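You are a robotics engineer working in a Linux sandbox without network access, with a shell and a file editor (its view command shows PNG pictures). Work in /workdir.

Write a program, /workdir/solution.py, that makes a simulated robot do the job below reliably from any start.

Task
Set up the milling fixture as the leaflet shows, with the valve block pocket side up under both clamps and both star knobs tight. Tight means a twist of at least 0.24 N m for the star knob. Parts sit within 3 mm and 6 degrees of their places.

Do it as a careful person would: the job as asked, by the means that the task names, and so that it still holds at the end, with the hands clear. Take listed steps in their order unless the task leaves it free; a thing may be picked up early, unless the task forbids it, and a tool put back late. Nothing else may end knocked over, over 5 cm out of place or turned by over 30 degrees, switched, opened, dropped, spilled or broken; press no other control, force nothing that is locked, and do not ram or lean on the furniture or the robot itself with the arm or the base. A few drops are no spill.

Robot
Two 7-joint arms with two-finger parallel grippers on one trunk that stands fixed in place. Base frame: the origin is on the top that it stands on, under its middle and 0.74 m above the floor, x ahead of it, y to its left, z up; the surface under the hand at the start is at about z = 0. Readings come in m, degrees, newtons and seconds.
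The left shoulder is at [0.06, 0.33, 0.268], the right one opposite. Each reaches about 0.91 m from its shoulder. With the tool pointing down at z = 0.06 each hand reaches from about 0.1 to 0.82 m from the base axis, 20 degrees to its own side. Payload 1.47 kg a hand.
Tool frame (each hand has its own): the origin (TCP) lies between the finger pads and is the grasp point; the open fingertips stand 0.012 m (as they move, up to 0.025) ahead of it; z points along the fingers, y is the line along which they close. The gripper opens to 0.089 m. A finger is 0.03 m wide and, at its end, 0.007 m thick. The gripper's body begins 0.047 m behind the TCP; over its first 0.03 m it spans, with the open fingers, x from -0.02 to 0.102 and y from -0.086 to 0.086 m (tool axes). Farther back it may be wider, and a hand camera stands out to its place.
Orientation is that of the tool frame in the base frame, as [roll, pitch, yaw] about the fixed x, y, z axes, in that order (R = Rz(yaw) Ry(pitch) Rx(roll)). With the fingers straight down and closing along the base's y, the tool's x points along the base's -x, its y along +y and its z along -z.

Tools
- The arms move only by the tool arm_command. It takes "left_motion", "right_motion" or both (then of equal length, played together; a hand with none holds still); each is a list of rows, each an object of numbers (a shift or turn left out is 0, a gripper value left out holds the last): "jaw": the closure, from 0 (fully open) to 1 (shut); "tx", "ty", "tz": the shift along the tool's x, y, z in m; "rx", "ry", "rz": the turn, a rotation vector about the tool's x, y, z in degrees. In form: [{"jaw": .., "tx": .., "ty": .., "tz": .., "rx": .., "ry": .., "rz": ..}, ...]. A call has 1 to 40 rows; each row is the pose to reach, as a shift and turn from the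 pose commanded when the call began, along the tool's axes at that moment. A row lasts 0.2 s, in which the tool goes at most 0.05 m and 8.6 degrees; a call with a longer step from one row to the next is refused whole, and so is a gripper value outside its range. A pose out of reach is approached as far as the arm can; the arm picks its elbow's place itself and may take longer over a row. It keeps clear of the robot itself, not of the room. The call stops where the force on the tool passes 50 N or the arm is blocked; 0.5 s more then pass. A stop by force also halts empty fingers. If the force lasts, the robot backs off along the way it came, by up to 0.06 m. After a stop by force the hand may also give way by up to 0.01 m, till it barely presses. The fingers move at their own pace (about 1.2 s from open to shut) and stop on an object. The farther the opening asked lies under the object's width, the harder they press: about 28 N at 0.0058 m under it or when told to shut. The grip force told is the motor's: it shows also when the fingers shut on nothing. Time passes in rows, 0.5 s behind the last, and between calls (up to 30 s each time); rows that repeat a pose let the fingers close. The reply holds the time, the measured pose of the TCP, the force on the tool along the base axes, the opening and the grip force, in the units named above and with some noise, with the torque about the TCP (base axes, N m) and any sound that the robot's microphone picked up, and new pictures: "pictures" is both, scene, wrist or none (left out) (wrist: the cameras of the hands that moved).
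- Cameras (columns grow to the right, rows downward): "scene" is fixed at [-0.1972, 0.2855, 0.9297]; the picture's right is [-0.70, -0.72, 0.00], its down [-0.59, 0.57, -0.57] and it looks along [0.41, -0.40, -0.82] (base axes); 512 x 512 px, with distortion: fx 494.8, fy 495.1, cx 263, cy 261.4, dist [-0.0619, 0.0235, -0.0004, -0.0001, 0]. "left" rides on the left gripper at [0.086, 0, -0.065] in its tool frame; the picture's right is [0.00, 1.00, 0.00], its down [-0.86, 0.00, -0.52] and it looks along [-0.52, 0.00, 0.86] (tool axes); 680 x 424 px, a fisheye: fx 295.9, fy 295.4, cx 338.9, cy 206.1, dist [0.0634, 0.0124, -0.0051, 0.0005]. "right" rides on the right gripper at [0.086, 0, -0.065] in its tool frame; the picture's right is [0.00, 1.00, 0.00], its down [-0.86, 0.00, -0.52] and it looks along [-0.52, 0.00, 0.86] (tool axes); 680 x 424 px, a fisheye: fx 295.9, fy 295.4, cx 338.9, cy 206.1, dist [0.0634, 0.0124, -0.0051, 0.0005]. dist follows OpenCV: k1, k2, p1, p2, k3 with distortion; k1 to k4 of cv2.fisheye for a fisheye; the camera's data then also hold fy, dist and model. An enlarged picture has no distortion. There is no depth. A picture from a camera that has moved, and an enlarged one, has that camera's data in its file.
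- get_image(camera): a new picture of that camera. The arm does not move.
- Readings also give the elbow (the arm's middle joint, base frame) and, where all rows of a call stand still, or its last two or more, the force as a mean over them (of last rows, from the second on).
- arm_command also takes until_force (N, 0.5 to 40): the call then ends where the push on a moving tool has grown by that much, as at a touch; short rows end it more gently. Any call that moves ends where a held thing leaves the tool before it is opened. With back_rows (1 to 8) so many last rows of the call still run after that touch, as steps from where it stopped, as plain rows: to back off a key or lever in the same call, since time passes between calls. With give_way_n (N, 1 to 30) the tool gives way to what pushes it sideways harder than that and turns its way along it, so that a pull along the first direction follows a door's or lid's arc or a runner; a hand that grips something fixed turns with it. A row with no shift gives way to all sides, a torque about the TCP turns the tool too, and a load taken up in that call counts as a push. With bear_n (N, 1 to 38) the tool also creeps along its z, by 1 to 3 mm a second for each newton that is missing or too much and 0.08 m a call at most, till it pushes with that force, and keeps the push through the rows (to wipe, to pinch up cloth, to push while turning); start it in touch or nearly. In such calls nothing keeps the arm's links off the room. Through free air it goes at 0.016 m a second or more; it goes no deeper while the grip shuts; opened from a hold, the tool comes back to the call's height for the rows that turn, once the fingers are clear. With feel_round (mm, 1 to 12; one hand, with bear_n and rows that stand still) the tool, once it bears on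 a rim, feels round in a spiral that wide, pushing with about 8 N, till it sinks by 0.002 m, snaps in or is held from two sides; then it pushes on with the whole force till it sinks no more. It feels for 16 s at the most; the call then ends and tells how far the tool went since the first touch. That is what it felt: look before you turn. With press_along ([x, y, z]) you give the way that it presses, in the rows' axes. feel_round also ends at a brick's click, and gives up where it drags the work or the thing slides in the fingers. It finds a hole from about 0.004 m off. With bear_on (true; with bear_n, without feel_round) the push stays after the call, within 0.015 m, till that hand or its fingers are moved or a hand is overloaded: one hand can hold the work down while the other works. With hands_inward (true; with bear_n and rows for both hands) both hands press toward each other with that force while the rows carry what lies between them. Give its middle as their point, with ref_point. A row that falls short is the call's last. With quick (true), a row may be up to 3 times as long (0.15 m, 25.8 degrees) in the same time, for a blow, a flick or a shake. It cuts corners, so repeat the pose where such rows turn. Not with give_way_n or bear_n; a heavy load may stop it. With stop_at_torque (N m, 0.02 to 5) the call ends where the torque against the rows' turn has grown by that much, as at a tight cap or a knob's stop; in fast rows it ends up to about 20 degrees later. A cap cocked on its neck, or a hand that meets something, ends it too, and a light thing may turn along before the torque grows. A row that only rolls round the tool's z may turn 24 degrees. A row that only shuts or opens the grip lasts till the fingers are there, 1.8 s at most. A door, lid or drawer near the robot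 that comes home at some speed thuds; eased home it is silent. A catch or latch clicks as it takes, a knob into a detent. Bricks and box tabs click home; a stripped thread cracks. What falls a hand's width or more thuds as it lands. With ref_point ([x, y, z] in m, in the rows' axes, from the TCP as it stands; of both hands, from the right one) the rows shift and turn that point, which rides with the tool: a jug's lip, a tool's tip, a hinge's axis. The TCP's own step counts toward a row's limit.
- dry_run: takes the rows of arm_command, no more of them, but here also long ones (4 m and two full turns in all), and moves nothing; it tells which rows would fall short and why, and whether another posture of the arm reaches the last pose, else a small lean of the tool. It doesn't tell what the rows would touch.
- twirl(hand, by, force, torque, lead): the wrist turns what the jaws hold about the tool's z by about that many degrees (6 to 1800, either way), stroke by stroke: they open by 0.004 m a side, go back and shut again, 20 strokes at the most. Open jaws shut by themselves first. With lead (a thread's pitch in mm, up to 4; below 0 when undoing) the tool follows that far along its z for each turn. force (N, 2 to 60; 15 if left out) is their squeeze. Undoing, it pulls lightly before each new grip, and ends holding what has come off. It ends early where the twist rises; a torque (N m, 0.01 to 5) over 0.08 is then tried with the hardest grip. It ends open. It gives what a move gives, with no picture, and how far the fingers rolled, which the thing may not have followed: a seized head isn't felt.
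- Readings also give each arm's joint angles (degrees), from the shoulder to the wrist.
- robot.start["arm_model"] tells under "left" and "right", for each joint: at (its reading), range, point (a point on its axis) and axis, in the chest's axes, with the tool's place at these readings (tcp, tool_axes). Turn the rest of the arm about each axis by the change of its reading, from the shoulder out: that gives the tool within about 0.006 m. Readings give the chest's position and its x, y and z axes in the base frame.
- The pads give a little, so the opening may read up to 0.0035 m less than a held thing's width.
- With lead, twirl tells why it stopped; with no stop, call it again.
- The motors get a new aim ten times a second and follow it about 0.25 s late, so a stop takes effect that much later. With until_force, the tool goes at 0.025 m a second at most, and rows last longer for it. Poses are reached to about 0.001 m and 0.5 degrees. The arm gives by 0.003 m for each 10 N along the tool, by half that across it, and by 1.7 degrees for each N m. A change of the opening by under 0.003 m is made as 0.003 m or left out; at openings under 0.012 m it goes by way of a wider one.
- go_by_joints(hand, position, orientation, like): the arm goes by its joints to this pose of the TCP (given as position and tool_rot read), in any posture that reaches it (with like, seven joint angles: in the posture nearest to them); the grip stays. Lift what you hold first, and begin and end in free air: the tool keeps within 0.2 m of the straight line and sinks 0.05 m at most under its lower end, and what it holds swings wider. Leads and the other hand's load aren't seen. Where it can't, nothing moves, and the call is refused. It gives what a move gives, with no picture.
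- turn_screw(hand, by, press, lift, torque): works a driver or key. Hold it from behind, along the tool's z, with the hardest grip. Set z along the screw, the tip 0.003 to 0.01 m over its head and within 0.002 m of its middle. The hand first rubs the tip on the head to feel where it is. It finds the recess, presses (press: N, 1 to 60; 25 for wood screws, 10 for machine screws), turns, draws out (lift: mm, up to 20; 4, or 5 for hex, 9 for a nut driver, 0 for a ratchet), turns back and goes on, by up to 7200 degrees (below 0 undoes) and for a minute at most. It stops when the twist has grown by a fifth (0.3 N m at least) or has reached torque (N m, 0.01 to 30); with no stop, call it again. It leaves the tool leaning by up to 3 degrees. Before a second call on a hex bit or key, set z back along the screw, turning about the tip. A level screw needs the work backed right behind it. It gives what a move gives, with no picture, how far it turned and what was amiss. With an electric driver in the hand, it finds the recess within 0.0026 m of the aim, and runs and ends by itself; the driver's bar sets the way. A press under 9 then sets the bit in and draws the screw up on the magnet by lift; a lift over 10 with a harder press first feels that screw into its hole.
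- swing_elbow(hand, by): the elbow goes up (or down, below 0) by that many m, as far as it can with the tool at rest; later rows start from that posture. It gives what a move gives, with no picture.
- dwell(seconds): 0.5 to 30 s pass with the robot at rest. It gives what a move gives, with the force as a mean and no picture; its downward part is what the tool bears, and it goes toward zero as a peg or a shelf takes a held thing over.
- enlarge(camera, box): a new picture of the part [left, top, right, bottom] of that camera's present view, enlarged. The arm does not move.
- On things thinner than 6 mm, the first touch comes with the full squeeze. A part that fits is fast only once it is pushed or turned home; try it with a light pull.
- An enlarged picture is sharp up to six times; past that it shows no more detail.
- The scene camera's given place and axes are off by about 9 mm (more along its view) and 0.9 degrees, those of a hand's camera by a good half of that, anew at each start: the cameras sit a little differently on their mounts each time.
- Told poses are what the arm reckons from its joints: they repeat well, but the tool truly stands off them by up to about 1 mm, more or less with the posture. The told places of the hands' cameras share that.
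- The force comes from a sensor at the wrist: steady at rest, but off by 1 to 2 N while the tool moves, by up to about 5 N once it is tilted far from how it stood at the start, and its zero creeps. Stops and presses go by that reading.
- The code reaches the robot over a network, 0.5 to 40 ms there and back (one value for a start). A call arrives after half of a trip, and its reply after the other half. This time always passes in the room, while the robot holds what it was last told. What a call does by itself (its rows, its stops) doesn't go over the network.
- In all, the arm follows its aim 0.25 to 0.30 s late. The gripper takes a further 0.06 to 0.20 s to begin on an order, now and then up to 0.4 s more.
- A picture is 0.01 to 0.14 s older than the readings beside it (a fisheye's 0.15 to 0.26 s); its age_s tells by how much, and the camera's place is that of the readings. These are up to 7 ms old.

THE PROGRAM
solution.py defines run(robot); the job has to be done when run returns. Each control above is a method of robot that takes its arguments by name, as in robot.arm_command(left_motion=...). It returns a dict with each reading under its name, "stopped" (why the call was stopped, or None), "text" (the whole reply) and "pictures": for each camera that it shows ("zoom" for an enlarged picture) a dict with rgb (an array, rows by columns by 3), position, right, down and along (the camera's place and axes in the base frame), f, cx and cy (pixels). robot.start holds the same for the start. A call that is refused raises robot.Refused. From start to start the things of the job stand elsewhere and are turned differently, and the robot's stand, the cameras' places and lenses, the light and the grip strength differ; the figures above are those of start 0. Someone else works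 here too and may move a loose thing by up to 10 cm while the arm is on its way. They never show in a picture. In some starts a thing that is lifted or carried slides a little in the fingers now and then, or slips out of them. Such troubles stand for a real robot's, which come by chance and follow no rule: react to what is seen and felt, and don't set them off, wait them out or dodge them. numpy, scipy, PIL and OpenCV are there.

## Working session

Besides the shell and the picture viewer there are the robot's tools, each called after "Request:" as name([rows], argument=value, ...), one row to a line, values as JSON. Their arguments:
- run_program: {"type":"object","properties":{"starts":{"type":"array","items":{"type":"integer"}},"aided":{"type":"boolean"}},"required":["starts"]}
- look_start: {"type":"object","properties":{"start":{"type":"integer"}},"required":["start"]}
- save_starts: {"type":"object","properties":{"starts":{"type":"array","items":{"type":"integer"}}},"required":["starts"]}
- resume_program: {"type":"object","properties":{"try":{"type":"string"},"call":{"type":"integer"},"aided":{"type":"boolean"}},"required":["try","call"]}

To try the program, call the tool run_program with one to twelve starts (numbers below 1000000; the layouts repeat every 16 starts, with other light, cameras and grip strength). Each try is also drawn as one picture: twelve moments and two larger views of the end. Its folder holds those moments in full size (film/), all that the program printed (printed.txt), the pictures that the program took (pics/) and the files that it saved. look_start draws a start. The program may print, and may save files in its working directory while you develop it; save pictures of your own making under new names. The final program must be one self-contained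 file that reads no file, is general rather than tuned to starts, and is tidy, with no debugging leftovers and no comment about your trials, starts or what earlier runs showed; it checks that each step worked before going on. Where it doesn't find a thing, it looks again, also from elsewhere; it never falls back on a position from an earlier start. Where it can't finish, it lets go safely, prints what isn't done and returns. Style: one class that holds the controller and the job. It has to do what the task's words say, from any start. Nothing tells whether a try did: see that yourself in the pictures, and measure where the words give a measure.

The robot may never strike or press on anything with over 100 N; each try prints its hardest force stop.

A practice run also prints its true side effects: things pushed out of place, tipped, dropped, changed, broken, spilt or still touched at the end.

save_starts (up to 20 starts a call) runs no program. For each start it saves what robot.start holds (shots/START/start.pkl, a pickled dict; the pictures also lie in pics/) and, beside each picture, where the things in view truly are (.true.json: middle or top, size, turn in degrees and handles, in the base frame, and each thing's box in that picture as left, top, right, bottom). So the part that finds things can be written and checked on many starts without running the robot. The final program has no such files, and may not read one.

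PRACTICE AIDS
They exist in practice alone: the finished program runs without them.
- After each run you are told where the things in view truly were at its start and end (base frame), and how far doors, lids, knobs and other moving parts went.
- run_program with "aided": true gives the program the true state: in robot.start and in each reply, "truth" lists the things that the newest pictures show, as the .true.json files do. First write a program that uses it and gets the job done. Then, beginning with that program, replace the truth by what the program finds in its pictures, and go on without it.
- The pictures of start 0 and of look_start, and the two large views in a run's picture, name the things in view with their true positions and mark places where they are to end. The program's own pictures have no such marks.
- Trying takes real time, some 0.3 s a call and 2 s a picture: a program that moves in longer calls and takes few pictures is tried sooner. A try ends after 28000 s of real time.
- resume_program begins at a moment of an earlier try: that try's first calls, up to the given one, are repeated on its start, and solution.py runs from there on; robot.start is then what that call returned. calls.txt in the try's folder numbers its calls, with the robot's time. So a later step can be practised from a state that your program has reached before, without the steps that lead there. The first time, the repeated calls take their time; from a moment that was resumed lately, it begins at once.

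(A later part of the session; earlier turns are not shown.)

```bash
cd /workdir && cat src/35_edges.py src/40_furniture.py
```

```text
    # ---------------------------------------------------------------------------------- edge fitting

    @staticmethod
    def colours(view):
        """The picture as log brightness and two log colour ratios."""
        if "colours" not in view.cache:
            red, green, blue = cv2.split(np.log(view.lens["rgb"].astype(np.float32) + 16))
            view.cache["colours"] = cv2.merge([(red + green + blue) / 3, red - blue, 2 * green - red - blue])
        return view.cache["colours"]

    def edge_map(self, view, level):
        """Edge strength, and edge direction as a doubled-angle vector, at a pyramid level."""
        if level not in view.cache:
            image = self.colours(view) * np.float32([1, 0.7, 0.4])
            for _ in range(level):
                image = cv2.pyrDown(image)
            image = cv2.GaussianBlur(image, (0, 0), 1.1 if level == 0 else 0.7)
            gx, gy = (cv2.Sobel(image, cv2.CV_32F, k, 1 - k, scale=1 / 8) for k in (1, 0))
            xx, xy, yy = (gx * gx).sum(2), (gx * gy).sum(2), (gy * gy).sum(2)
            floor = max(2.5 * np.sqrt(np.percentile((xx + yy)[::3, ::3], 40)), 0.008 * 1.4 ** level)
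            soft = cv2.morphologyEx(xx + yy, cv2.MORPH_OPEN, cv2.getStructuringElement(cv2.MORPH_ELLIPSE, (9, 9)))
            floor = floor ** 2 + 3 * np.minimum(soft, 4 * floor ** 2)
            view.cache[level] = Record(strength=np.sqrt((xx + yy) / floor),
                                       direction=cv2.merge([xx - yy, 2 * xy]) / (xx + yy + floor)[..., None],
                                       tensor=cv2.merge([xx, xy, yy]) / floor[..., None])
        return view.cache[level]

    @staticmethod
    def sample(image, pixels):
        """Bilinear values of an image at pixels (n x m x 2); zero outside it."""
        pixels = np.clip(pixels, -9, 9999).astype(np.float32)
        return np.concatenate([cv2.remap(image, pixels[k:k + 30000], None, cv2.INTER_LINEAR)
                               for k in range(0, len(pixels), 30000)])

    def paint(self, view, mask, frame, clouds, value=1):
        """Fills the outlines of convex point clouds, given in a frame, into a mask of the picture."""
        to_camera = inverse(self.camera(view)) @ frame
        for cloud in clouds:
            points = apply(to_camera, cloud)
            points = points[points[:, 2] > 0.004]
            if len(points) > 2:
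                outline = cv2.convexHull(np.clip(self.pixels(view.lens, points), -2e4, 2e4).astype(np.int32))
                cv2.fillConvexPoly(mask, outline, value)
        return mask

    def blank(self, view):
        return np.zeros(view.lens["rgb"].shape[:2], np.uint8)

    def unobstructed(self, view):
        """Where the picture shows the room rather than the hand or what it holds."""
        if "open" not in view.cache:
            mask = self.paint(view, self.blank(view), view.tool, [box_points(b, 10) for b in finger_boxes(view.gap) + [HAND_BOXES[0]]])
            if view.held:
                self.paint(view, mask, view.tool @ view.held.in_hand, view.held.part.shape.corners)
            for hand, angles in view.joints.items():
                joints = self.chain(hand, angles[None])[1][0]
                self.paint(view, mask, np.eye(4), [(joints[pair, None] + LINK_BALL).reshape(-1, 3)
                                                   for pair in ([1, 2], [2, 3], [3, 4])])
            rows, columns = np.indices(mask.shape)
            rim = norm(self.pixels(view.lens, np.array([np.tan(LENS_FIELD), 0, 1])) - (view.lens["cx"], view.lens["cy"]))
            mask[np.hypot(columns - view.lens["cx"], rows - view.lens["cy"]) > rim] = 1
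            spread = view.lens["f"] * (0.02 if view.hand in self.calibrated else 0.07)
            view.cache["open"] = (cv2.distanceTransform(1 - mask, cv2.DIST_L2, 3) > spread).astype(np.float32)
        return view.cache["open"]

    def outline(self, view, thing, frame, others=(), limit=400):
        """The edge points of a thing that a view should show, in the thing's frame, with their weights."""
        model = thing.shape
        eye = apply(inverse(frame), self.camera(view)[:3, 3])
        sight = unit(eye - model.points)
        one, other = (model.one * sight).sum(1), (model.other * sight).sum(1)
        rim = (one > 0) != (other > 0)
        chosen = np.flatnonzero(rim | (model.sharp & (one > 0.1) & (other > 0.1)))
        weights = (model.length * np.where(rim, 1, 0.5) * norm(np.cross(model.tangents, sight)))[chosen]
        if len(chosen) > limit:
            marks = np.cumsum(weights)
            chosen = chosen[np.searchsorted(marks, (np.arange(limit) + 0.5) * marks[-1] / limit)]
            weights = np.full(limit, marks[-1] / limit)
        rays = model.points[chosen, None] + sight[chosen, None] * RAY_STEPS[:, None]
        seen = distance(model.solids, rays).min(1) > -0.8 * MM
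        chosen, weights, rays = chosen[seen], weights[seen], rays[seen]
        across = unit(np.cross(model.tangents[chosen], unit(eye - model.middle)))
        weights = weights / (0.4 + 2 * (across @ across.T) ** 16 @ weights / (weights.sum() + 1e-9))
        seen = np.ones(len(chosen), bool)
        for blocker in others:
            if blocker is not thing and norm(middle(blocker) - frame[:3, 3]) < blocker.shape.reach + 2 * model.reach + 0.05:
                seen &= distance(blocker.shape.solids, apply(inverse(blocker.pose) @ frame, rays)).min(1) > -0.5 * MM
        return Record(points=model.points[chosen[seen]], tangents=model.tangents[chosen[seen]], weights=weights[seen],
                      whole=weights.sum())

    def drawn(self, view, outline, frames):
        """Pixels of an outline at several poses, with the edge normals there."""
        frames = inverse(self.camera(view)) @ np.asarray(frames)
        turn = frames[:, :3, :3].transpose(0, 2, 1)
        points = outline.points @ turn + frames[:, None, :3, 3]
        pixels = self.pixels(view.lens, points)
        along = unit(self.pixels(view.lens, points + 0.3 * MM * outline.tangents @ turn) - pixels)
        return pixels, along[..., ::-1] * (1, -1)

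    def agreement(self, view, pixels, normals, level):
        """How well the picture's edges lie along model edges, point by point, from -1 to 1."""
        found = self.sample(self.edge_map(view, level).direction, pixels / 2 ** level)
        x, y = normals[..., 0], normals[..., 1]
        return found[..., 0] * (x * x - y * y) + found[..., 1] * 2 * x * y

    def openness(self, view, thing, pixels):
        if view.held and thing is view.held.part:
            return self.sample(np.ones_like(self.unobstructed(view)), pixels)
        return self.sample(self.unobstructed(view), pixels)

    def scale(self, view, point):
        """Pixels per metre at a point."""
        return view.lens["f"] / norm(self.camera(view)[:3, 3] - point)

    def match(self, view, thing, frame, others=()):
        """The mean edge agreement of a thing at a pose, the share of it in view, and its length in view (mm)."""
        outline = self.outline(view, thing, frame, others)
        if len(outline.points) < 5:
            return Record(score=0.0, share=0.0, length=0.0)
        pixels, normals = self.drawn(view, outline, [frame])
        weights = outline.weights * self.openness(view, thing, pixels)[0]
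        level = int(self.scale(view, frame[:3, 3]) > 5000)
        shifts = np.array([-1, 0, 1])[:, None, None] * 2 ** level
        score = self.agreement(view, pixels + shifts * normals, normals, level).max(0)
        return Record(score=score @ weights / (weights.sum() + 1e-9), share=weights.sum() / outline.whole,
                      length=weights.sum())

    def sweep(self, view, thing, frames, axes, span, others=(), step=None):
        """Slides each pose along two axes (base frame) over a span; gives the best place and score of each."""
        scale = self.scale(view, frames[0][:3, 3])
        step = step or max(span / 14, 1.2 / scale)
        level = int(np.clip(np.log2(step * scale / 1.1), 0, 4))
        ticks = np.arange(-int(span / step), int(span / step) + 1) * step
        grid = np.stack(np.meshgrid(ticks, ticks), -1).reshape(-1, 2)
        found = []
        for frame in frames:
            outline = self.outline(view, thing, frame, others, 110)
            if len(outline.points) < 5:
                continue
            pixels, normals = self.drawn(view, outline, [frame] + [shifted(frame, axis * MM) for axis in axes])
            spots = pixels[0] + np.tensordot(grid / MM, pixels[1:] - pixels[0], 1)
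            weights = outline.weights * self.openness(view, thing, spots)
            scores = (self.agreement(view, spots, normals[0], level) * weights).sum(1)
            scores /= np.maximum(weights.sum(1), max(0.7 * outline.weights.sum(), 0.4 * outline.whole))
            found.append((scores.max(), shifted(frame, grid[scores.argmax()] @ np.asarray(axes))))
        return sorted(found, key=lambda entry: -entry[0])

    def edge_hits(self, view, thing, frame, others, reach):
        """For the visible edge points of a thing, the nearest clear edge of the picture within `reach` pixels."""
        outline = self.outline(view, thing, frame, others, 1500 if thing.kind == "plate" else 400)
        if len(outline.points) == 0:
            return Record(points=np.zeros((0, 3)), normals=np.zeros((0, 2)), pixels=np.zeros((0, 2)), weights=np.zeros(0))
        pixels, normals = (values[0] for values in self.drawn(view, outline, [frame]))
        level = int(np.clip(np.log2(reach / 3), 0, 3))
        ticks = np.linspace(-reach, reach, 25)
        tensor = self.sample(self.edge_map(view, level).tensor, (pixels[:, None] + ticks[:, None] * normals[:, None]) / 2 ** level)
        x, y = normals[:, :1], normals[:, 1:]
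        across = np.sqrt(np.maximum(tensor[..., 0] * x * x + 2 * tensor[..., 1] * x * y + tensor[..., 2] * y * y, 0))
        clean = across ** 2 / (tensor[..., 0] + tensor[..., 2] + 1)
        peak = (across[:, 1:-1] >= across[:, :-2]) & (across[:, 1:-1] > across[:, 2:])
        merit = peak * (clean ** 2 * across ** 0.3 * np.exp(-(ticks / reach) ** 2))[:, 1:-1]
        row, best = np.arange(len(pixels)), merit.argmax(1) + 1
        before, at, after = (across[row, best + k] for k in (-1, 0, 1))
        offset = ticks[best] + (ticks[1] - ticks[0]) * np.clip(0.5 * (before - after) / (before - 2 * at + after - 1e-9), -1, 1)
        weights = outline.weights / outline.weights.mean() * peak[row, best - 1] * clean[row, best] ** 2
        return Record(points=outline.points, normals=normals, pixels=pixels + offset[:, None] * normals,
                      weights=weights * self.openness(view, thing, pixels[None])[0])

    def settle(self, views, thing, poses, spread, others=(), reach=2 * MM):
        """Fits parameters, held near zero by their spreads, so that a thing's edges meet those of the pictures.

        `poses(values)` gives the thing's pose as each of the views should show it.
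        """
        spread = np.array(spread, float)
        values = np.zeros(len(spread))
        for stage in (1, 0.6, 0.35, 0.2, 0.0, 0.0):
            frames = poses(values)
            reaches = [max(stage * reach * self.scale(view, frame[:3, 3]), 2.0) for view, frame in zip(views, frames)]
            hits = [self.edge_hits(view, thing, frame, others, r) for view, frame, r in zip(views, frames, reaches)]
            weights = np.concatenate([hit.weights for hit in hits])

            def misses(trial):
                return np.concatenate([((self.project(view, apply(frame, hit.points)) - hit.pixels) * hit.normals).sum(1) / (0.3 * r)
                                       for view, frame, hit, r in zip(views, poses(trial), hits, reaches)])

            miss = misses(values)
            slope = np.stack([(misses(values + 0.01 * step) - miss) / 0.01 for step in np.diag(spread)], 1)
            change = np.zeros(len(spread))
            for _ in range(6):
                trust = EDGE_TRUST * weights / (1 + (miss + slope @ change) ** 2) ** 2
                change = -np.linalg.solve(slope.T * trust @ slope + np.eye(len(spread)), slope.T * trust @ miss + values / spread)
            values = values + change * spread
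        return values

    def refine(self, views, thing, frame, spread, others=(), reach=2 * MM):
        """The pose that fits best; the spreads are for shifts along and turns about the base axes."""
        spread = np.maximum(np.array(spread, float), 1e-4) * np.r_[[MM] * 3, [np.radians(1)] * 3]
        pivot = pose(apply(frame, thing.shape.middle))

        def moved(values):
            return pivot @ twist(values) @ inverse(pivot) @ frame

        return moved(self.settle(views, thing, lambda values: [moved(values)] * len(views), spread, others, reach))

    # ---------------------------------------------------------------------- plate, holder and leaflet

    def plan_view(self, view, height, step=1.5 * MM):
        """The bench as seen on a level plane: its colours, where they are valid, and the pixels' places."""
        x, y = np.meshgrid(np.arange(0.0, 0.62, step), np.arange(-0.85, 0.85, step))
        places = np.stack([x, y, np.full_like(x, height)], -1)
        pixels = self.project(view, places)
        return self.sample(self.colours(view), pixels), self.sample(self.unobstructed(view), pixels) > 0.99, places

    def spot_plate(self, view):
        """The plate's pose from the pattern of its dark holes and screws, or None."""
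        colours, valid, places = self.plan_view(view, PLATE_TOP * MM)
        light = cv2.GaussianBlur(colours[..., 0], (0, 0), 1.5)
        dark = cv2.morphologyEx(light, cv2.MORPH_BLACKHAT, np.ones((13, 13), np.uint8))
        dark = cv2.GaussianBlur(dark, (0, 0), 1.5) * cv2.erode(valid.astype(np.uint8), np.ones((9, 9), np.uint8))
        peaks = (dark == cv2.dilate(dark, np.ones((11, 11), np.uint8))) & (dark > 0.2) & (places[..., 0] < 0.45)
        spots = (places[peaks][:, :2] @ (1, 1j))[np.argsort(-dark[peaks])[:120]]
        pattern = PLATE_MARKS[:, :2] @ (1, 1j)
        best = (6.5, None)
        for a, b in zip(*np.nonzero(np.triu(np.abs(pattern[:, None] - pattern)) > 0.11)):
            ratio = (spots - spots[:, None]) / (pattern[b] - pattern[a])
            first, second = np.nonzero(np.abs(np.abs(ratio) - 1) < 0.05)
            if len(first):
                laid = spots[first, None] + ratio[first, second, None] * (pattern - pattern[a])
                scores = (1 - (np.abs(laid[..., None] - spots).min(2) / 0.006) ** 2).clip(0).sum(1)
                if scores.max() > best[0]:
                    k = scores.argmax()
                    origin = spots[first[k]] - ratio[first[k], second[k]] * pattern[a]
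                    best = (scores[k], pose((origin.real, origin.imag, 0), np.degrees(np.angle(ratio[first[k], second[k]]))))
        return best[1]

    def dark_disc(self, view, place, radius):
        """The pixel at the middle of a level dark disc near a place, or None if it isn't seen whole."""
        step = 0.2 * MM
        ticks = np.arange(-75, 76) * step
        pixels = self.project(view, place + np.stack([*np.meshgrid(ticks, ticks), np.zeros((151, 151))], -1))
        valid = self.sample(self.unobstructed(view), pixels) > 0.99
        if not valid[50:100, 50:100].all():
            return None
        light = np.exp(cv2.GaussianBlur(self.sample(self.colours(view), pixels)[..., 0], (0, 0), 1.0))
        dark = (light < (np.percentile(light[50:100, 50:100], 10) + np.median(light[valid])) / 2) | ~valid
        labels = cv2.connectedComponents(dark.astype(np.uint8))[1]
        label = np.bincount(labels[50:100, 50:100].ravel(), minlength=2)[1:].argmax() + 1
        rims = cv2.findContours((labels == label).astype(np.uint8), cv2.RETR_EXTERNAL, cv2.CHAIN_APPROX_NONE)[0]
        if not rims or len(rims[0]) < 40:
            return None
        centre = cv2.fitEllipse(rims[0])[0]
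        radii = norm(rims[0][:, 0] - centre) * step
        if abs(radii.mean() - radius) > 0.9 * MM or radii.std() > 0.3 * MM:
            return None
        return self.project(view, place + np.r_[(np.array(centre) - 75) * step, 0])

    def spot_holder(self, view):
        """The holder's pose from its blue top, or None unless all of it is in view."""
        colours, valid, places = self.plan_view(view, HOLDER_TOP * MM)
        blue = (colours[..., 1] < np.median(colours[valid][:, 1]) - 0.65) & valid
        count, labels, stats, _ = cv2.connectedComponentsWithStats(blue.astype(np.uint8))
        if count < 2:
            return None
        top = places[labels == 1 + stats[1:, cv2.CC_STAT_AREA].argmax()]
        (x, y), sides, yaw = cv2.minAreaRect(top[:, :2].astype(np.float32) * 1000)
        if norm(np.sort(sides) - (170, 210)) > 22:
            return None
        holder = self.thing("holder", None)
        starts = [pose((x * MM, y * MM, 0), yaw + 90 * (sides[1] > sides[0]) + half) for half in (0, 180)]
        frames = [self.refine([view], holder, self.sweep(view, holder, [start], np.eye(3)[:2], 0.014)[0][1],
                              (8, 8, 4, 0, 0, 3), reach=5 * MM) for start in starts]
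        return max(frames, key=lambda frame: self.match(view, holder, frame).score)

    def spot_leaflet(self, views):
        """The pose of the leaflet's sheet, which leans back behind the plate, and how well it matches."""
        leaflet = self.thing("leaflet", None)
        behind = self.plate.pose[:3, 3] * (1, 1, 0)
        frames = np.array([pose(behind + (x, y, 0), yaw, -LEAFLET_SLOPE) for x in np.arange(0.10, 0.33, 0.008)
                           for y in np.arange(-0.24, 0.24, 0.008) for yaw in np.arange(-16, 17, 2.0)])
        scores = np.zeros(len(frames))
        for view in views:
            outline = self.outline(view, leaflet, frames[len(frames) // 2], limit=60)
            pixels, normals = self.drawn(view, outline, frames)
            scores += (self.agreement(view, pixels, normals, 1) * self.openness(view, leaflet, pixels)).mean(1)
        found = []
        for k in np.argsort(-scores)[:6]:
            frame = self.refine(views, leaflet, frames[k], (10, 10, 3, 0, 1, 3), reach=0.008)
            matches = [self.match(view, leaflet, frame) for view in views]
            found.append((sum(m.score * m.share for m in matches) / max(sum(m.share for m in matches), 0.8), frame))
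        return max(found, key=lambda entry: entry[0])

    def calibrate(self, hand, views):
        """Finds how a hand's camera truly sits, and with it the plate, from views of the plate's holes."""
        seen = []
        for view in views:
            frame = self.spot_plate(view)
            if frame is not None:
                discs = [(mark[:3], self.dark_disc(view, apply(frame, mark[:3]), mark[3])) for mark in PLATE_MARKS]
                discs = [disc for disc in discs if disc[1] is not None]
                if len(discs) >= 5:
                    seen.append((view, *map(np.array, zip(*discs))))
        if len(seen) < 3:
            return False
        flat = pose(self.plate.pose[:3, 3] * (1, 1, 0), heading(self.plate.pose[:3, 0]))
        spread = np.r_[[6 * MM] * 3, [0.012] * 3, 0.02, 0.02, 0.5 * MM, 0.002, 0.002, 0.05,
                       np.tile([0.3 * MM] * 3 + [0.0006] * 3, len(seen))]

        def misses(values):
            errors = values[12:].reshape(-1, 6)
            return np.concatenate([(self.pixels(view.lens, apply(inverse(view.told @ twist(error) @ twist(values[:6]))
                                                                 @ flat @ twist(values[6:12]), marks)) - pixels).ravel() / 0.4
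                                   for (view, marks, pixels), error in zip(seen, errors)] + [values / spread])

        fit = least_squares(misses, np.zeros(len(spread)), x_scale=spread)
        fit = least_squares(misses, fit.x, x_scale=spread, loss="soft_l1", f_scale=2)
        if np.median(np.abs(fit.fun)) > 1.5:
            return False
        self.mount_errors[hand] = twist(fit.x[:6])
        self.plates[hand] = self.plate.pose = flat @ twist(fit.x[6:12])
        self.calibrated.add(hand)
        return True
```

```bash
cd /workdir && cat src/42_parts.py src/45_survey.py
```

```text
    # ---------------------------------------------------------------------------------- loose parts

    def bench_mask(self, view):
        """Where a picture shows the bench, the plate or the holder."""
        if "bench" not in view.cache:
            mask = self.blank(view)
            for thing in self.fixed + [self.leaflet]:
                self.paint(view, mask, thing.pose, thing.shape.corners)
            x, y, _ = self.on_level(view, np.dstack(np.indices(mask.shape)[::-1]), 0.02).transpose(2, 0, 1)
            mask[(x < 0) | (x > self.wall - 0.03) | (np.abs(y) > BENCH_HALF_WIDTH)] = 1
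            view.cache["bench"] = (cv2.dilate(mask, np.ones((11, 11), np.uint8)) == 0) & (self.unobstructed(view) > 0)
        return view.cache["bench"]

    def silhouette(self, view, thing, margin=0.0, clouds=None):
        """The pixels that a thing covers, grown or shrunk by a margin in m."""
        mask = self.paint(view, self.blank(view), thing.pose, thing.shape.corners if clouds is None else clouds)
        margin *= self.scale(view, middle(thing))
        if margin < 0:
            return cv2.distanceTransform(mask, cv2.DIST_L2, 3) > -margin
        return cv2.distanceTransform(1 - mask, cv2.DIST_L2, 3) <= margin

    def foreground(self, view):
        """The pixels whose colour marks a part: red, yellow, or greyer than the bench or the holder."""
        if "foreground" in view.cache:
            return view.cache["foreground"]
        colours = cv2.GaussianBlur(self.colours(view), (0, 0), 2)
        seen = self.bench_mask(view)
        bare = seen & ~self.silhouette(view, self.plate, 3 * MM) & ~self.silhouette(view, self.holder, 3 * MM)
        if bare.mean() > 0.1:
            self.bench_colours[view.hand] = np.median(colours[bare], 0)
        usual = self.bench_colours.get(view.hand, np.median(colours, (0, 1)))
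        plain = (bare & (norm((colours - usual)[..., 1:]) < 0.15))[..., None]
        local = cv2.resize(np.dstack([(colours - usual) * plain, plain]).astype(np.float32), (64, 64), interpolation=cv2.INTER_AREA)
        local = cv2.resize(cv2.GaussianBlur(local, (0, 0), 5), plain.shape[1::-1])
        light, warm, green = (colours - usual - local[..., :3] / (local[..., 3:] + 0.01)).transpose(2, 0, 1)
        grey = bare & (warm < -0.065)
        top = seen & self.silhouette(view, self.holder, -3 * MM, self.holder.shape.corners[:1])
        if top.any():
            grey |= top & (warm > np.median(warm[top]) + 0.3) & (light > np.median(light[top]) - 0.1)
        marks = [apply(pose(mark[:3]), ring(mark[3] + 3 * MM, 0)) for mark in PLATE_MARKS]
        top = seen & self.silhouette(view, self.plate, -4 * MM, [self.plate.shape.corners[0] * (1, 1, 0) + UP * PLATE_TOP * MM])
        top &= ~self.silhouette(view, self.plate, 2.5 * MM, self.plate.shape.corners[1:] + marks)
        grey |= top & (cv2.dilate(self.edge_map(view, 0).strength, np.ones((5, 5), np.uint8)) > 3)
        red, yellow = seen & (warm > 0.25) & (green < -0.35), seen & (green > 0.17)
        view.cache["foreground"] = Record(red=red, yellow=yellow, grey=grey & ~red & ~yellow, light=light)
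        return view.cache["foreground"]

    def placings(self, view, part, pixel):
        """Groups of poses in which a part seen at a pixel may rest: on the bench, the plate or the holder."""
        heights = [0.0]
        for thing, top in ((self.plate, PLATE_TOP * MM), (self.holder, HOLDER_TOP * MM)):
            place = apply(inverse(thing.pose), self.on_level(view, pixel, top + 0.01))
            outside = np.max(np.abs(place[:2]) - thing.shape.hull[:, :2].max(0))
            heights = heights * int(outside > -0.03) + [top] * int(outside < 0.01)
        for tilt in RESTS[part.kind]:
            period = 180 if "pin" in part.kind and tilt else 360 if tilt % 180 else PERIODS.get(part.kind, 1)
            for height in heights:
                level = apply(resting(part.kind, (0, 0, height), 0, tilt), part.shape.hull)[:, 2].max()
                place = np.r_[self.on_level(view, pixel, level)[:2], height]
                yield [resting(part.kind, place, yaw, tilt) for yaw in range(0, period, 12)]

    def pinpoint(self, views, thing, frame, others, span=5 * MM):
        """A part's pose on its support, from a rough one."""
        pivot = pose(apply(frame, thing.shape.middle))
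        turns = np.arange(-9, 10, 3) if thing.kind in PERIODS or abs(frame[2, 2]) < 0.9 else (0,)
        frames = [pivot @ pose(yaw=turn) @ inverse(pivot) @ frame for turn in turns]
        step = max(span / 12, 1.3 / self.scale(views[0], pivot[:3, 3]))
        found = self.sweep(views[0], thing, frames, np.eye(3)[:2], span, others, step)
        return self.refine(views, thing, found[0][1], (2, 2, 0.2, 0, 0, 3 * (len(turns) > 1)), others, 1.5 * MM) if found else frame

    def identify(self, view, blob, others, second=None):
        """The part that best accounts for a blob, if need be with a second view of it; None if none does."""
        guesses, spot = [], blob.pixel[::-1]
        for kind in blob.kinds:
            part = self.thing(kind, None)
            for frames in self.placings(view, part, blob.pixel):
                found = self.sweep(view, part, frames, np.eye(3)[:2], max(0.014, 0.8 * part.shape.reach), others)
                guesses += [(score, self.thing(kind, frame)) for score, frame in found[:2 if len(frames) > 9 else 1]]
            for x, y in {"washer": HOLDER_PEGS, "thin pin": HOLDER_HOLES}.get(kind, ()):
                height = PEG_TOP if kind == "washer" else HOLDER_FLOOR
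                guesses.append((1.0, self.thing(kind, self.holder.pose @ pose(np.array([x, y, height]) * MM))))
        guesses = [guess for guess in guesses if guess[0] > 0.2 and self.silhouette(view, guess[1], 5 * MM)[spot]]
        guesses = [guess for guess in guesses if not any(kind == guess[1].kind and norm(place - middle(guess[1])) < 0.008
                                                         for kind, place in self.phantoms)]
        parts = []
        for score, part in sorted(guesses, key=lambda guess: -guess[0])[:12]:
            part.stowed = score == 1.0
            part.pose = self.pinpoint([view], part, part.pose, others)
            part.match = self.match(view, part, part.pose, others)
            if part.match.share < 0.35 or not part.stowed and max(overlap(part, other) for other in others) > 3.5 * MM:
                continue
            part.cover = self.silhouette(view, part, 1.5 * MM)[blob.mask].mean()
            part.merit = part.match.score + 0.4 * part.cover + 0.04 * np.log(part.match.length + 1) + 0.05 * part.stowed
            if second:
                backing = self.match(second, part, self.pinpoint([second], part, part.pose, others, 3 * MM), others)
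                part.merit += 0.7 * min(1, 2 * backing.share) * (backing.score - 0.5)
            parts.append(part)
            log('      guess', part.kind, round(part.pose[2, 2], 1), middle(part), part.match, part.cover, part.merit)  #dbg
        return max(parts, key=lambda part: part.merit, default=None)

    def blobs(self, view):
        """The marked patches of a view that no known part accounts for, one by one, with the kinds they may be."""
        marked = self.foreground(view)
        rest = marked.red | marked.yellow | marked.grey
        inner = cv2.distanceTransform(np.pad(self.unobstructed(view), 1).astype(np.uint8), cv2.DIST_L2, 3)[1:-1, 1:-1]
        scale = self.scale(view, self.on_level(view, np.array(rest.shape[::-1]) / 2, 0.02)) * MM
        explained = []
        for _ in range(16):
            for part in self.parts:
                if not any(part is other for other in explained) and not (self.held and part is self.held.part):
                    rest &= ~self.silhouette(view, part, 4 * MM)
                    explained.append(part)
            _, peak, _, pixel = cv2.minMaxLoc(cv2.GaussianBlur(rest.astype(np.float32), (0, 0), 3 * scale) * rest)
            if peak < 0.25:
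                return
            colour = next(mask for mask in (marked.red, marked.yellow, marked.grey) if mask[pixel[::-1]])
            labels = cv2.connectedComponents((rest & colour).astype(np.uint8))[1]
            mask = labels == labels[pixel[::-1]]
            depth = cv2.distanceTransform(mask.astype(np.uint8), cv2.DIST_L2, 3)
            core = np.argwhere(depth > 0.8 * depth.max())[:, ::-1]
            pixel = tuple(map(int, core[norm(core - core.mean(0)).argmin()]))
            area, dark = mask.sum() / scale ** 2, np.median(marked.light[mask]) < -0.15
            kinds = (["knob"] if colour is marked.red else ["button"] if colour is marked.yellow else
                     ["thick pin", "thin pin", "post", "ball", "washer"] * int(area < 2500)
                     + ["clamp"] * int(area > 400 and dark) + ["block"] * int(area > 900))
            count = len(self.parts)
            yield Record(view=view, pixel=pixel, mask=mask, kinds=kinds, area=area, whole=inner[mask].min() > 3,
                         place=self.on_level(view, pixel, 0.025))
            if len(self.parts) == count or not self.silhouette(view, self.parts[-1], 4 * MM)[pixel[::-1]]:
                rest &= ~mask

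    # --------------------------------------------------------------------------------------- survey

    def look_from(self, viewpoints, points=None):
        """A picture from the first of the viewpoints that a hand gets to, or None."""
        for viewpoint in viewpoints[:4]:
            if self.travel(viewpoint.hand, viewpoint.tool):
                return self.photograph(viewpoint.hand, points)
        return None

    def overview(self, y, hands=HANDS):
        return self.look_from(self.viewpoints(np.array([0.31, y, 0]), 0.55, 0, hands, lowest=0.36))

    def calibrate_on_plate(self, hand):
        """Looks at the plate from different sides and distances until the hand's camera is calibrated."""
        views, yaws = [], []
        for k, (along, span, slant) in enumerate(CALIBRATION_VIEWS):
            target = apply(self.plate.pose, (along, 0, PLATE_TOP * MM))
            viewpoints = self.viewpoints(target, span, slant, [hand], lowest=0.15)
            viewpoints.sort(key=lambda v: v.cost + sum(1.5 * np.exp(-(wrap(yaw_and_lean(v.tool)[0] - yaw) / 60) ** 2)
                                                       for yaw in yaws))
            view = self.look_from(viewpoints, apply(self.plate.pose, self.plate.shape.hull))
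            if view:
                views.append(view)
                yaws.append(yaw_and_lean(view.tool)[0])
            if k >= 4 and self.calibrate(hand, views):
                return

    def find_holder(self, views):
        """Finds the holder in the given overviews, or else in new ones."""
        middle_y = self.plate.pose[1, 3]
        for view in [*views, -0.3, 0.3, 0.0, -0.45, 0.45]:
            if isinstance(view, float):
                view = self.overview(np.clip(middle_y + view, -0.6, 0.6))
            frame = view and self.spot_holder(view)
            if frame is not None:
                self.holder = self.thing("holder", pose(frame[:3, 3] * (1, 1, 0), heading(frame[:3, 0])))
                return
        raise Unfinished("the parts holder was not found")

    def survey(self):
        """Finds the plate, the leaflet and the holder, and calibrates both cameras."""
        for hand in HANDS:
            self.move(hand, shifted(self.tool(hand), UP * max(0.0, 0.33 - self.tool(hand)[2, 3])))
        views = []
        for hand in HANDS * 2:
            side = np.sign(self.bases[hand][1])
            for y in (0.1, -0.15, 0.35) if self.plate is None else ():
                views.append(self.overview(side * y, [hand]))
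                frame = views[-1] and self.spot_plate(views[-1])
                if frame is not None:
                    self.plate = self.thing("plate", frame)
                    break
            if self.plate and hand not in self.calibrated:
                behind = self.plate.pose[:3, 3] * (1, 1, 0) + (0.16, 0, 0)
                self.leaflet = self.thing("leaflet", pose(behind, 0, -LEAFLET_SLOPE))
                views.append(self.overview(self.plate.pose[1, 3] + 0.1 * side, [hand]))
                self.calibrate_on_plate(hand)
        if len(self.calibrated) < 2:
            raise Unfinished("the base plate was not found")
        views = [Record(**{**vars(view), "cache": {}}) for view in views if view]
        score, frame = self.spot_leaflet(views)
        for y in (0.0, -0.2, 0.2):
            if score < 0.7:
                views += filter(None, [self.overview(self.plate.pose[1, 3] + y)])
                score, frame = self.spot_leaflet(views)
        self.leaflet.pose = frame
        self.find_holder(views[::-1])
        log('survey', self.plates, 'leaflet', score, frame[:3, 3], 'holder', self.holder.pose[:3, 3])  #dbg

    def study(self, view, second=None):
        """Takes note of the parts that a view shows; `second` is an earlier view of the place looked at."""
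        if self.match(view, self.holder, self.holder.pose).share > 0.55:
            frame = self.refine([view], self.holder, self.holder.pose, (3, 3, 0, 0, 0, 1), self.parts, 4 * MM)
            if self.match(view, self.holder, frame, self.parts).score > 0.55:
                self.holder.pose = frame
        marked = self.foreground(view)
        for part in self.loose():
            mask = self.silhouette(view, part, 1.5 * MM)
            if (self.match(view, part, part.pose, self.things()).share > 0.9 and self.bench_mask(view)[mask].all()
                    and (marked.red | marked.yellow | marked.grey)[mask].mean() < 0.01):
                log('  gone', part.kind, middle(part))  #dbg
                self.forget(part)
        for blob in self.blobs(view):
            aimed = second is not None and norm(blob.place - second.place) < 0.04
            part = None
            if blob.whole or aimed:
                part = self.identify(view, blob, [self.plate, self.holder] + self.parts, second.view if aimed else None)
            if part and aimed:
                sure = part.match.score > 0.45 and part.merit > 0.85
            else:
                sure = part and part.match.score > 0.75 and (part.stowed or part.kind in ("knob", "button", "clamp", "block"))
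            log('  blob', blob.place, round(blob.area), blob.whole, aimed, part and (part.kind, round(part.pose[2, 2], 1), middle(part), part.match.score, part.merit), sure)  #dbg
            if sure:
                self.parts.append(part)
            else:
                self.doubt(blob, aimed)

    def doubt(self, blob, looked):
        """Keeps a blob that is not understood for a closer look."""
        same = next((doubt for doubt in self.doubts if norm(doubt.place - blob.place) < 0.03), None)
        if same is None:
            blob.looks = []
            self.doubts.append(blob)
        elif blob.whole and (looked or not same.whole):
            vars(same).update(vars(blob))

    def inspect(self, doubt):
        """A close, slanting look at a doubtful blob, from a side not tried yet."""
        target = doubt.place * (1, 1, 0) + UP * 0.015
        viewpoints = self.viewpoints(target, 0.27, 24)
        viewpoints.sort(key=lambda v: v.cost + sum(2 * np.exp(-(wrap(yaw_and_lean(v.tool)[0] - yaw) / 70) ** 2)
                                                   for yaw in doubt.looks))
        view = self.look_from(viewpoints, target + ring(0.06 + 0.04 * (doubt.area > 900 or not doubt.whole), 0))
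        doubt.looks.append(yaw_and_lean(view.tool)[0] if view else 0.0)
        if view:
            self.study(view, Record(**vars(doubt)))

    def loose(self, kind=None):
        return [part for part in self.parts if not part.seated and kind in (None, part.kind)
                and not (self.held and part is self.held.part)]

    def forget(self, part):
        self.parts = [other for other in self.parts if other is not part]

    def missing(self):
        kinds = [seat[0] for seat in SEATS]
        return {kind for kind in kinds if kinds.count(kind) > sum(part.kind == kind for part in self.parts)}

    def search(self, focus, spread, pictures=34):
        """Looks over the bench, first round a focus, until no part is missing."""
        grid = np.array([(x, y, 0.02) for x in np.arange(0.04, 0.63, 0.02) for y in np.arange(-0.8, 0.81, 0.02)])
        grid = grid[np.min([distance(thing.shape.solids, apply(inverse(thing.pose), grid))
                            for thing in self.fixed + [self.leaflet]], 0) > 0.01]
        prior = 0.02 + np.exp(-norm((grid - focus)[:, :2] / spread) ** 2 / 2)
        nearby = (norm(grid[::3, None] - grid) < 0.15) * prior
        unseen, here = np.ones(len(grid)), focus
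        self.doubts = []
        for _ in range(pictures):
            if not self.missing():
                return
            pending = [doubt for doubt in self.doubts if len(doubt.looks) < (1 if unseen @ prior > 0.05 * prior.sum() else 3)
                       and all(distance(part.shape.solids, apply(inverse(part.pose), doubt.place)) > 0.012 for part in self.parts)]
            close = [doubt for doubt in pending if doubt.whole or unseen[norm(grid - doubt.place).argmin()] < 0.3
                     or unseen @ prior < 0.15 * prior.sum()]
            if close:
                doubt = min(close, key=lambda doubt: norm(doubt.place - here) + len(doubt.looks))
                log('inspect', doubt.place)  #dbg
                self.inspect(doubt)
                continue
            here = grid[::3][np.argmax(nearby @ unseen * np.exp(-norm(grid[::3] - here)))] * (1, 1, 0)
            log('tile', here, unseen @ prior / prior.sum(), self.missing())  #dbg
            view = self.look_from(self.viewpoints(here, 0.44, lowest=0.2), here + ring(0.175, 0))
            unseen[norm(grid - here) < 0.12] *= 0.5
            if view:
                self.study(view)
                inner = cv2.erode(np.pad(self.unobstructed(view), 1), np.ones((61, 61), np.uint8))[1:-1, 1:-1]
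                unseen *= 1 - 0.97 * self.sample(inner * self.bench_mask(view), self.project(view, grid)[None])[0]
```

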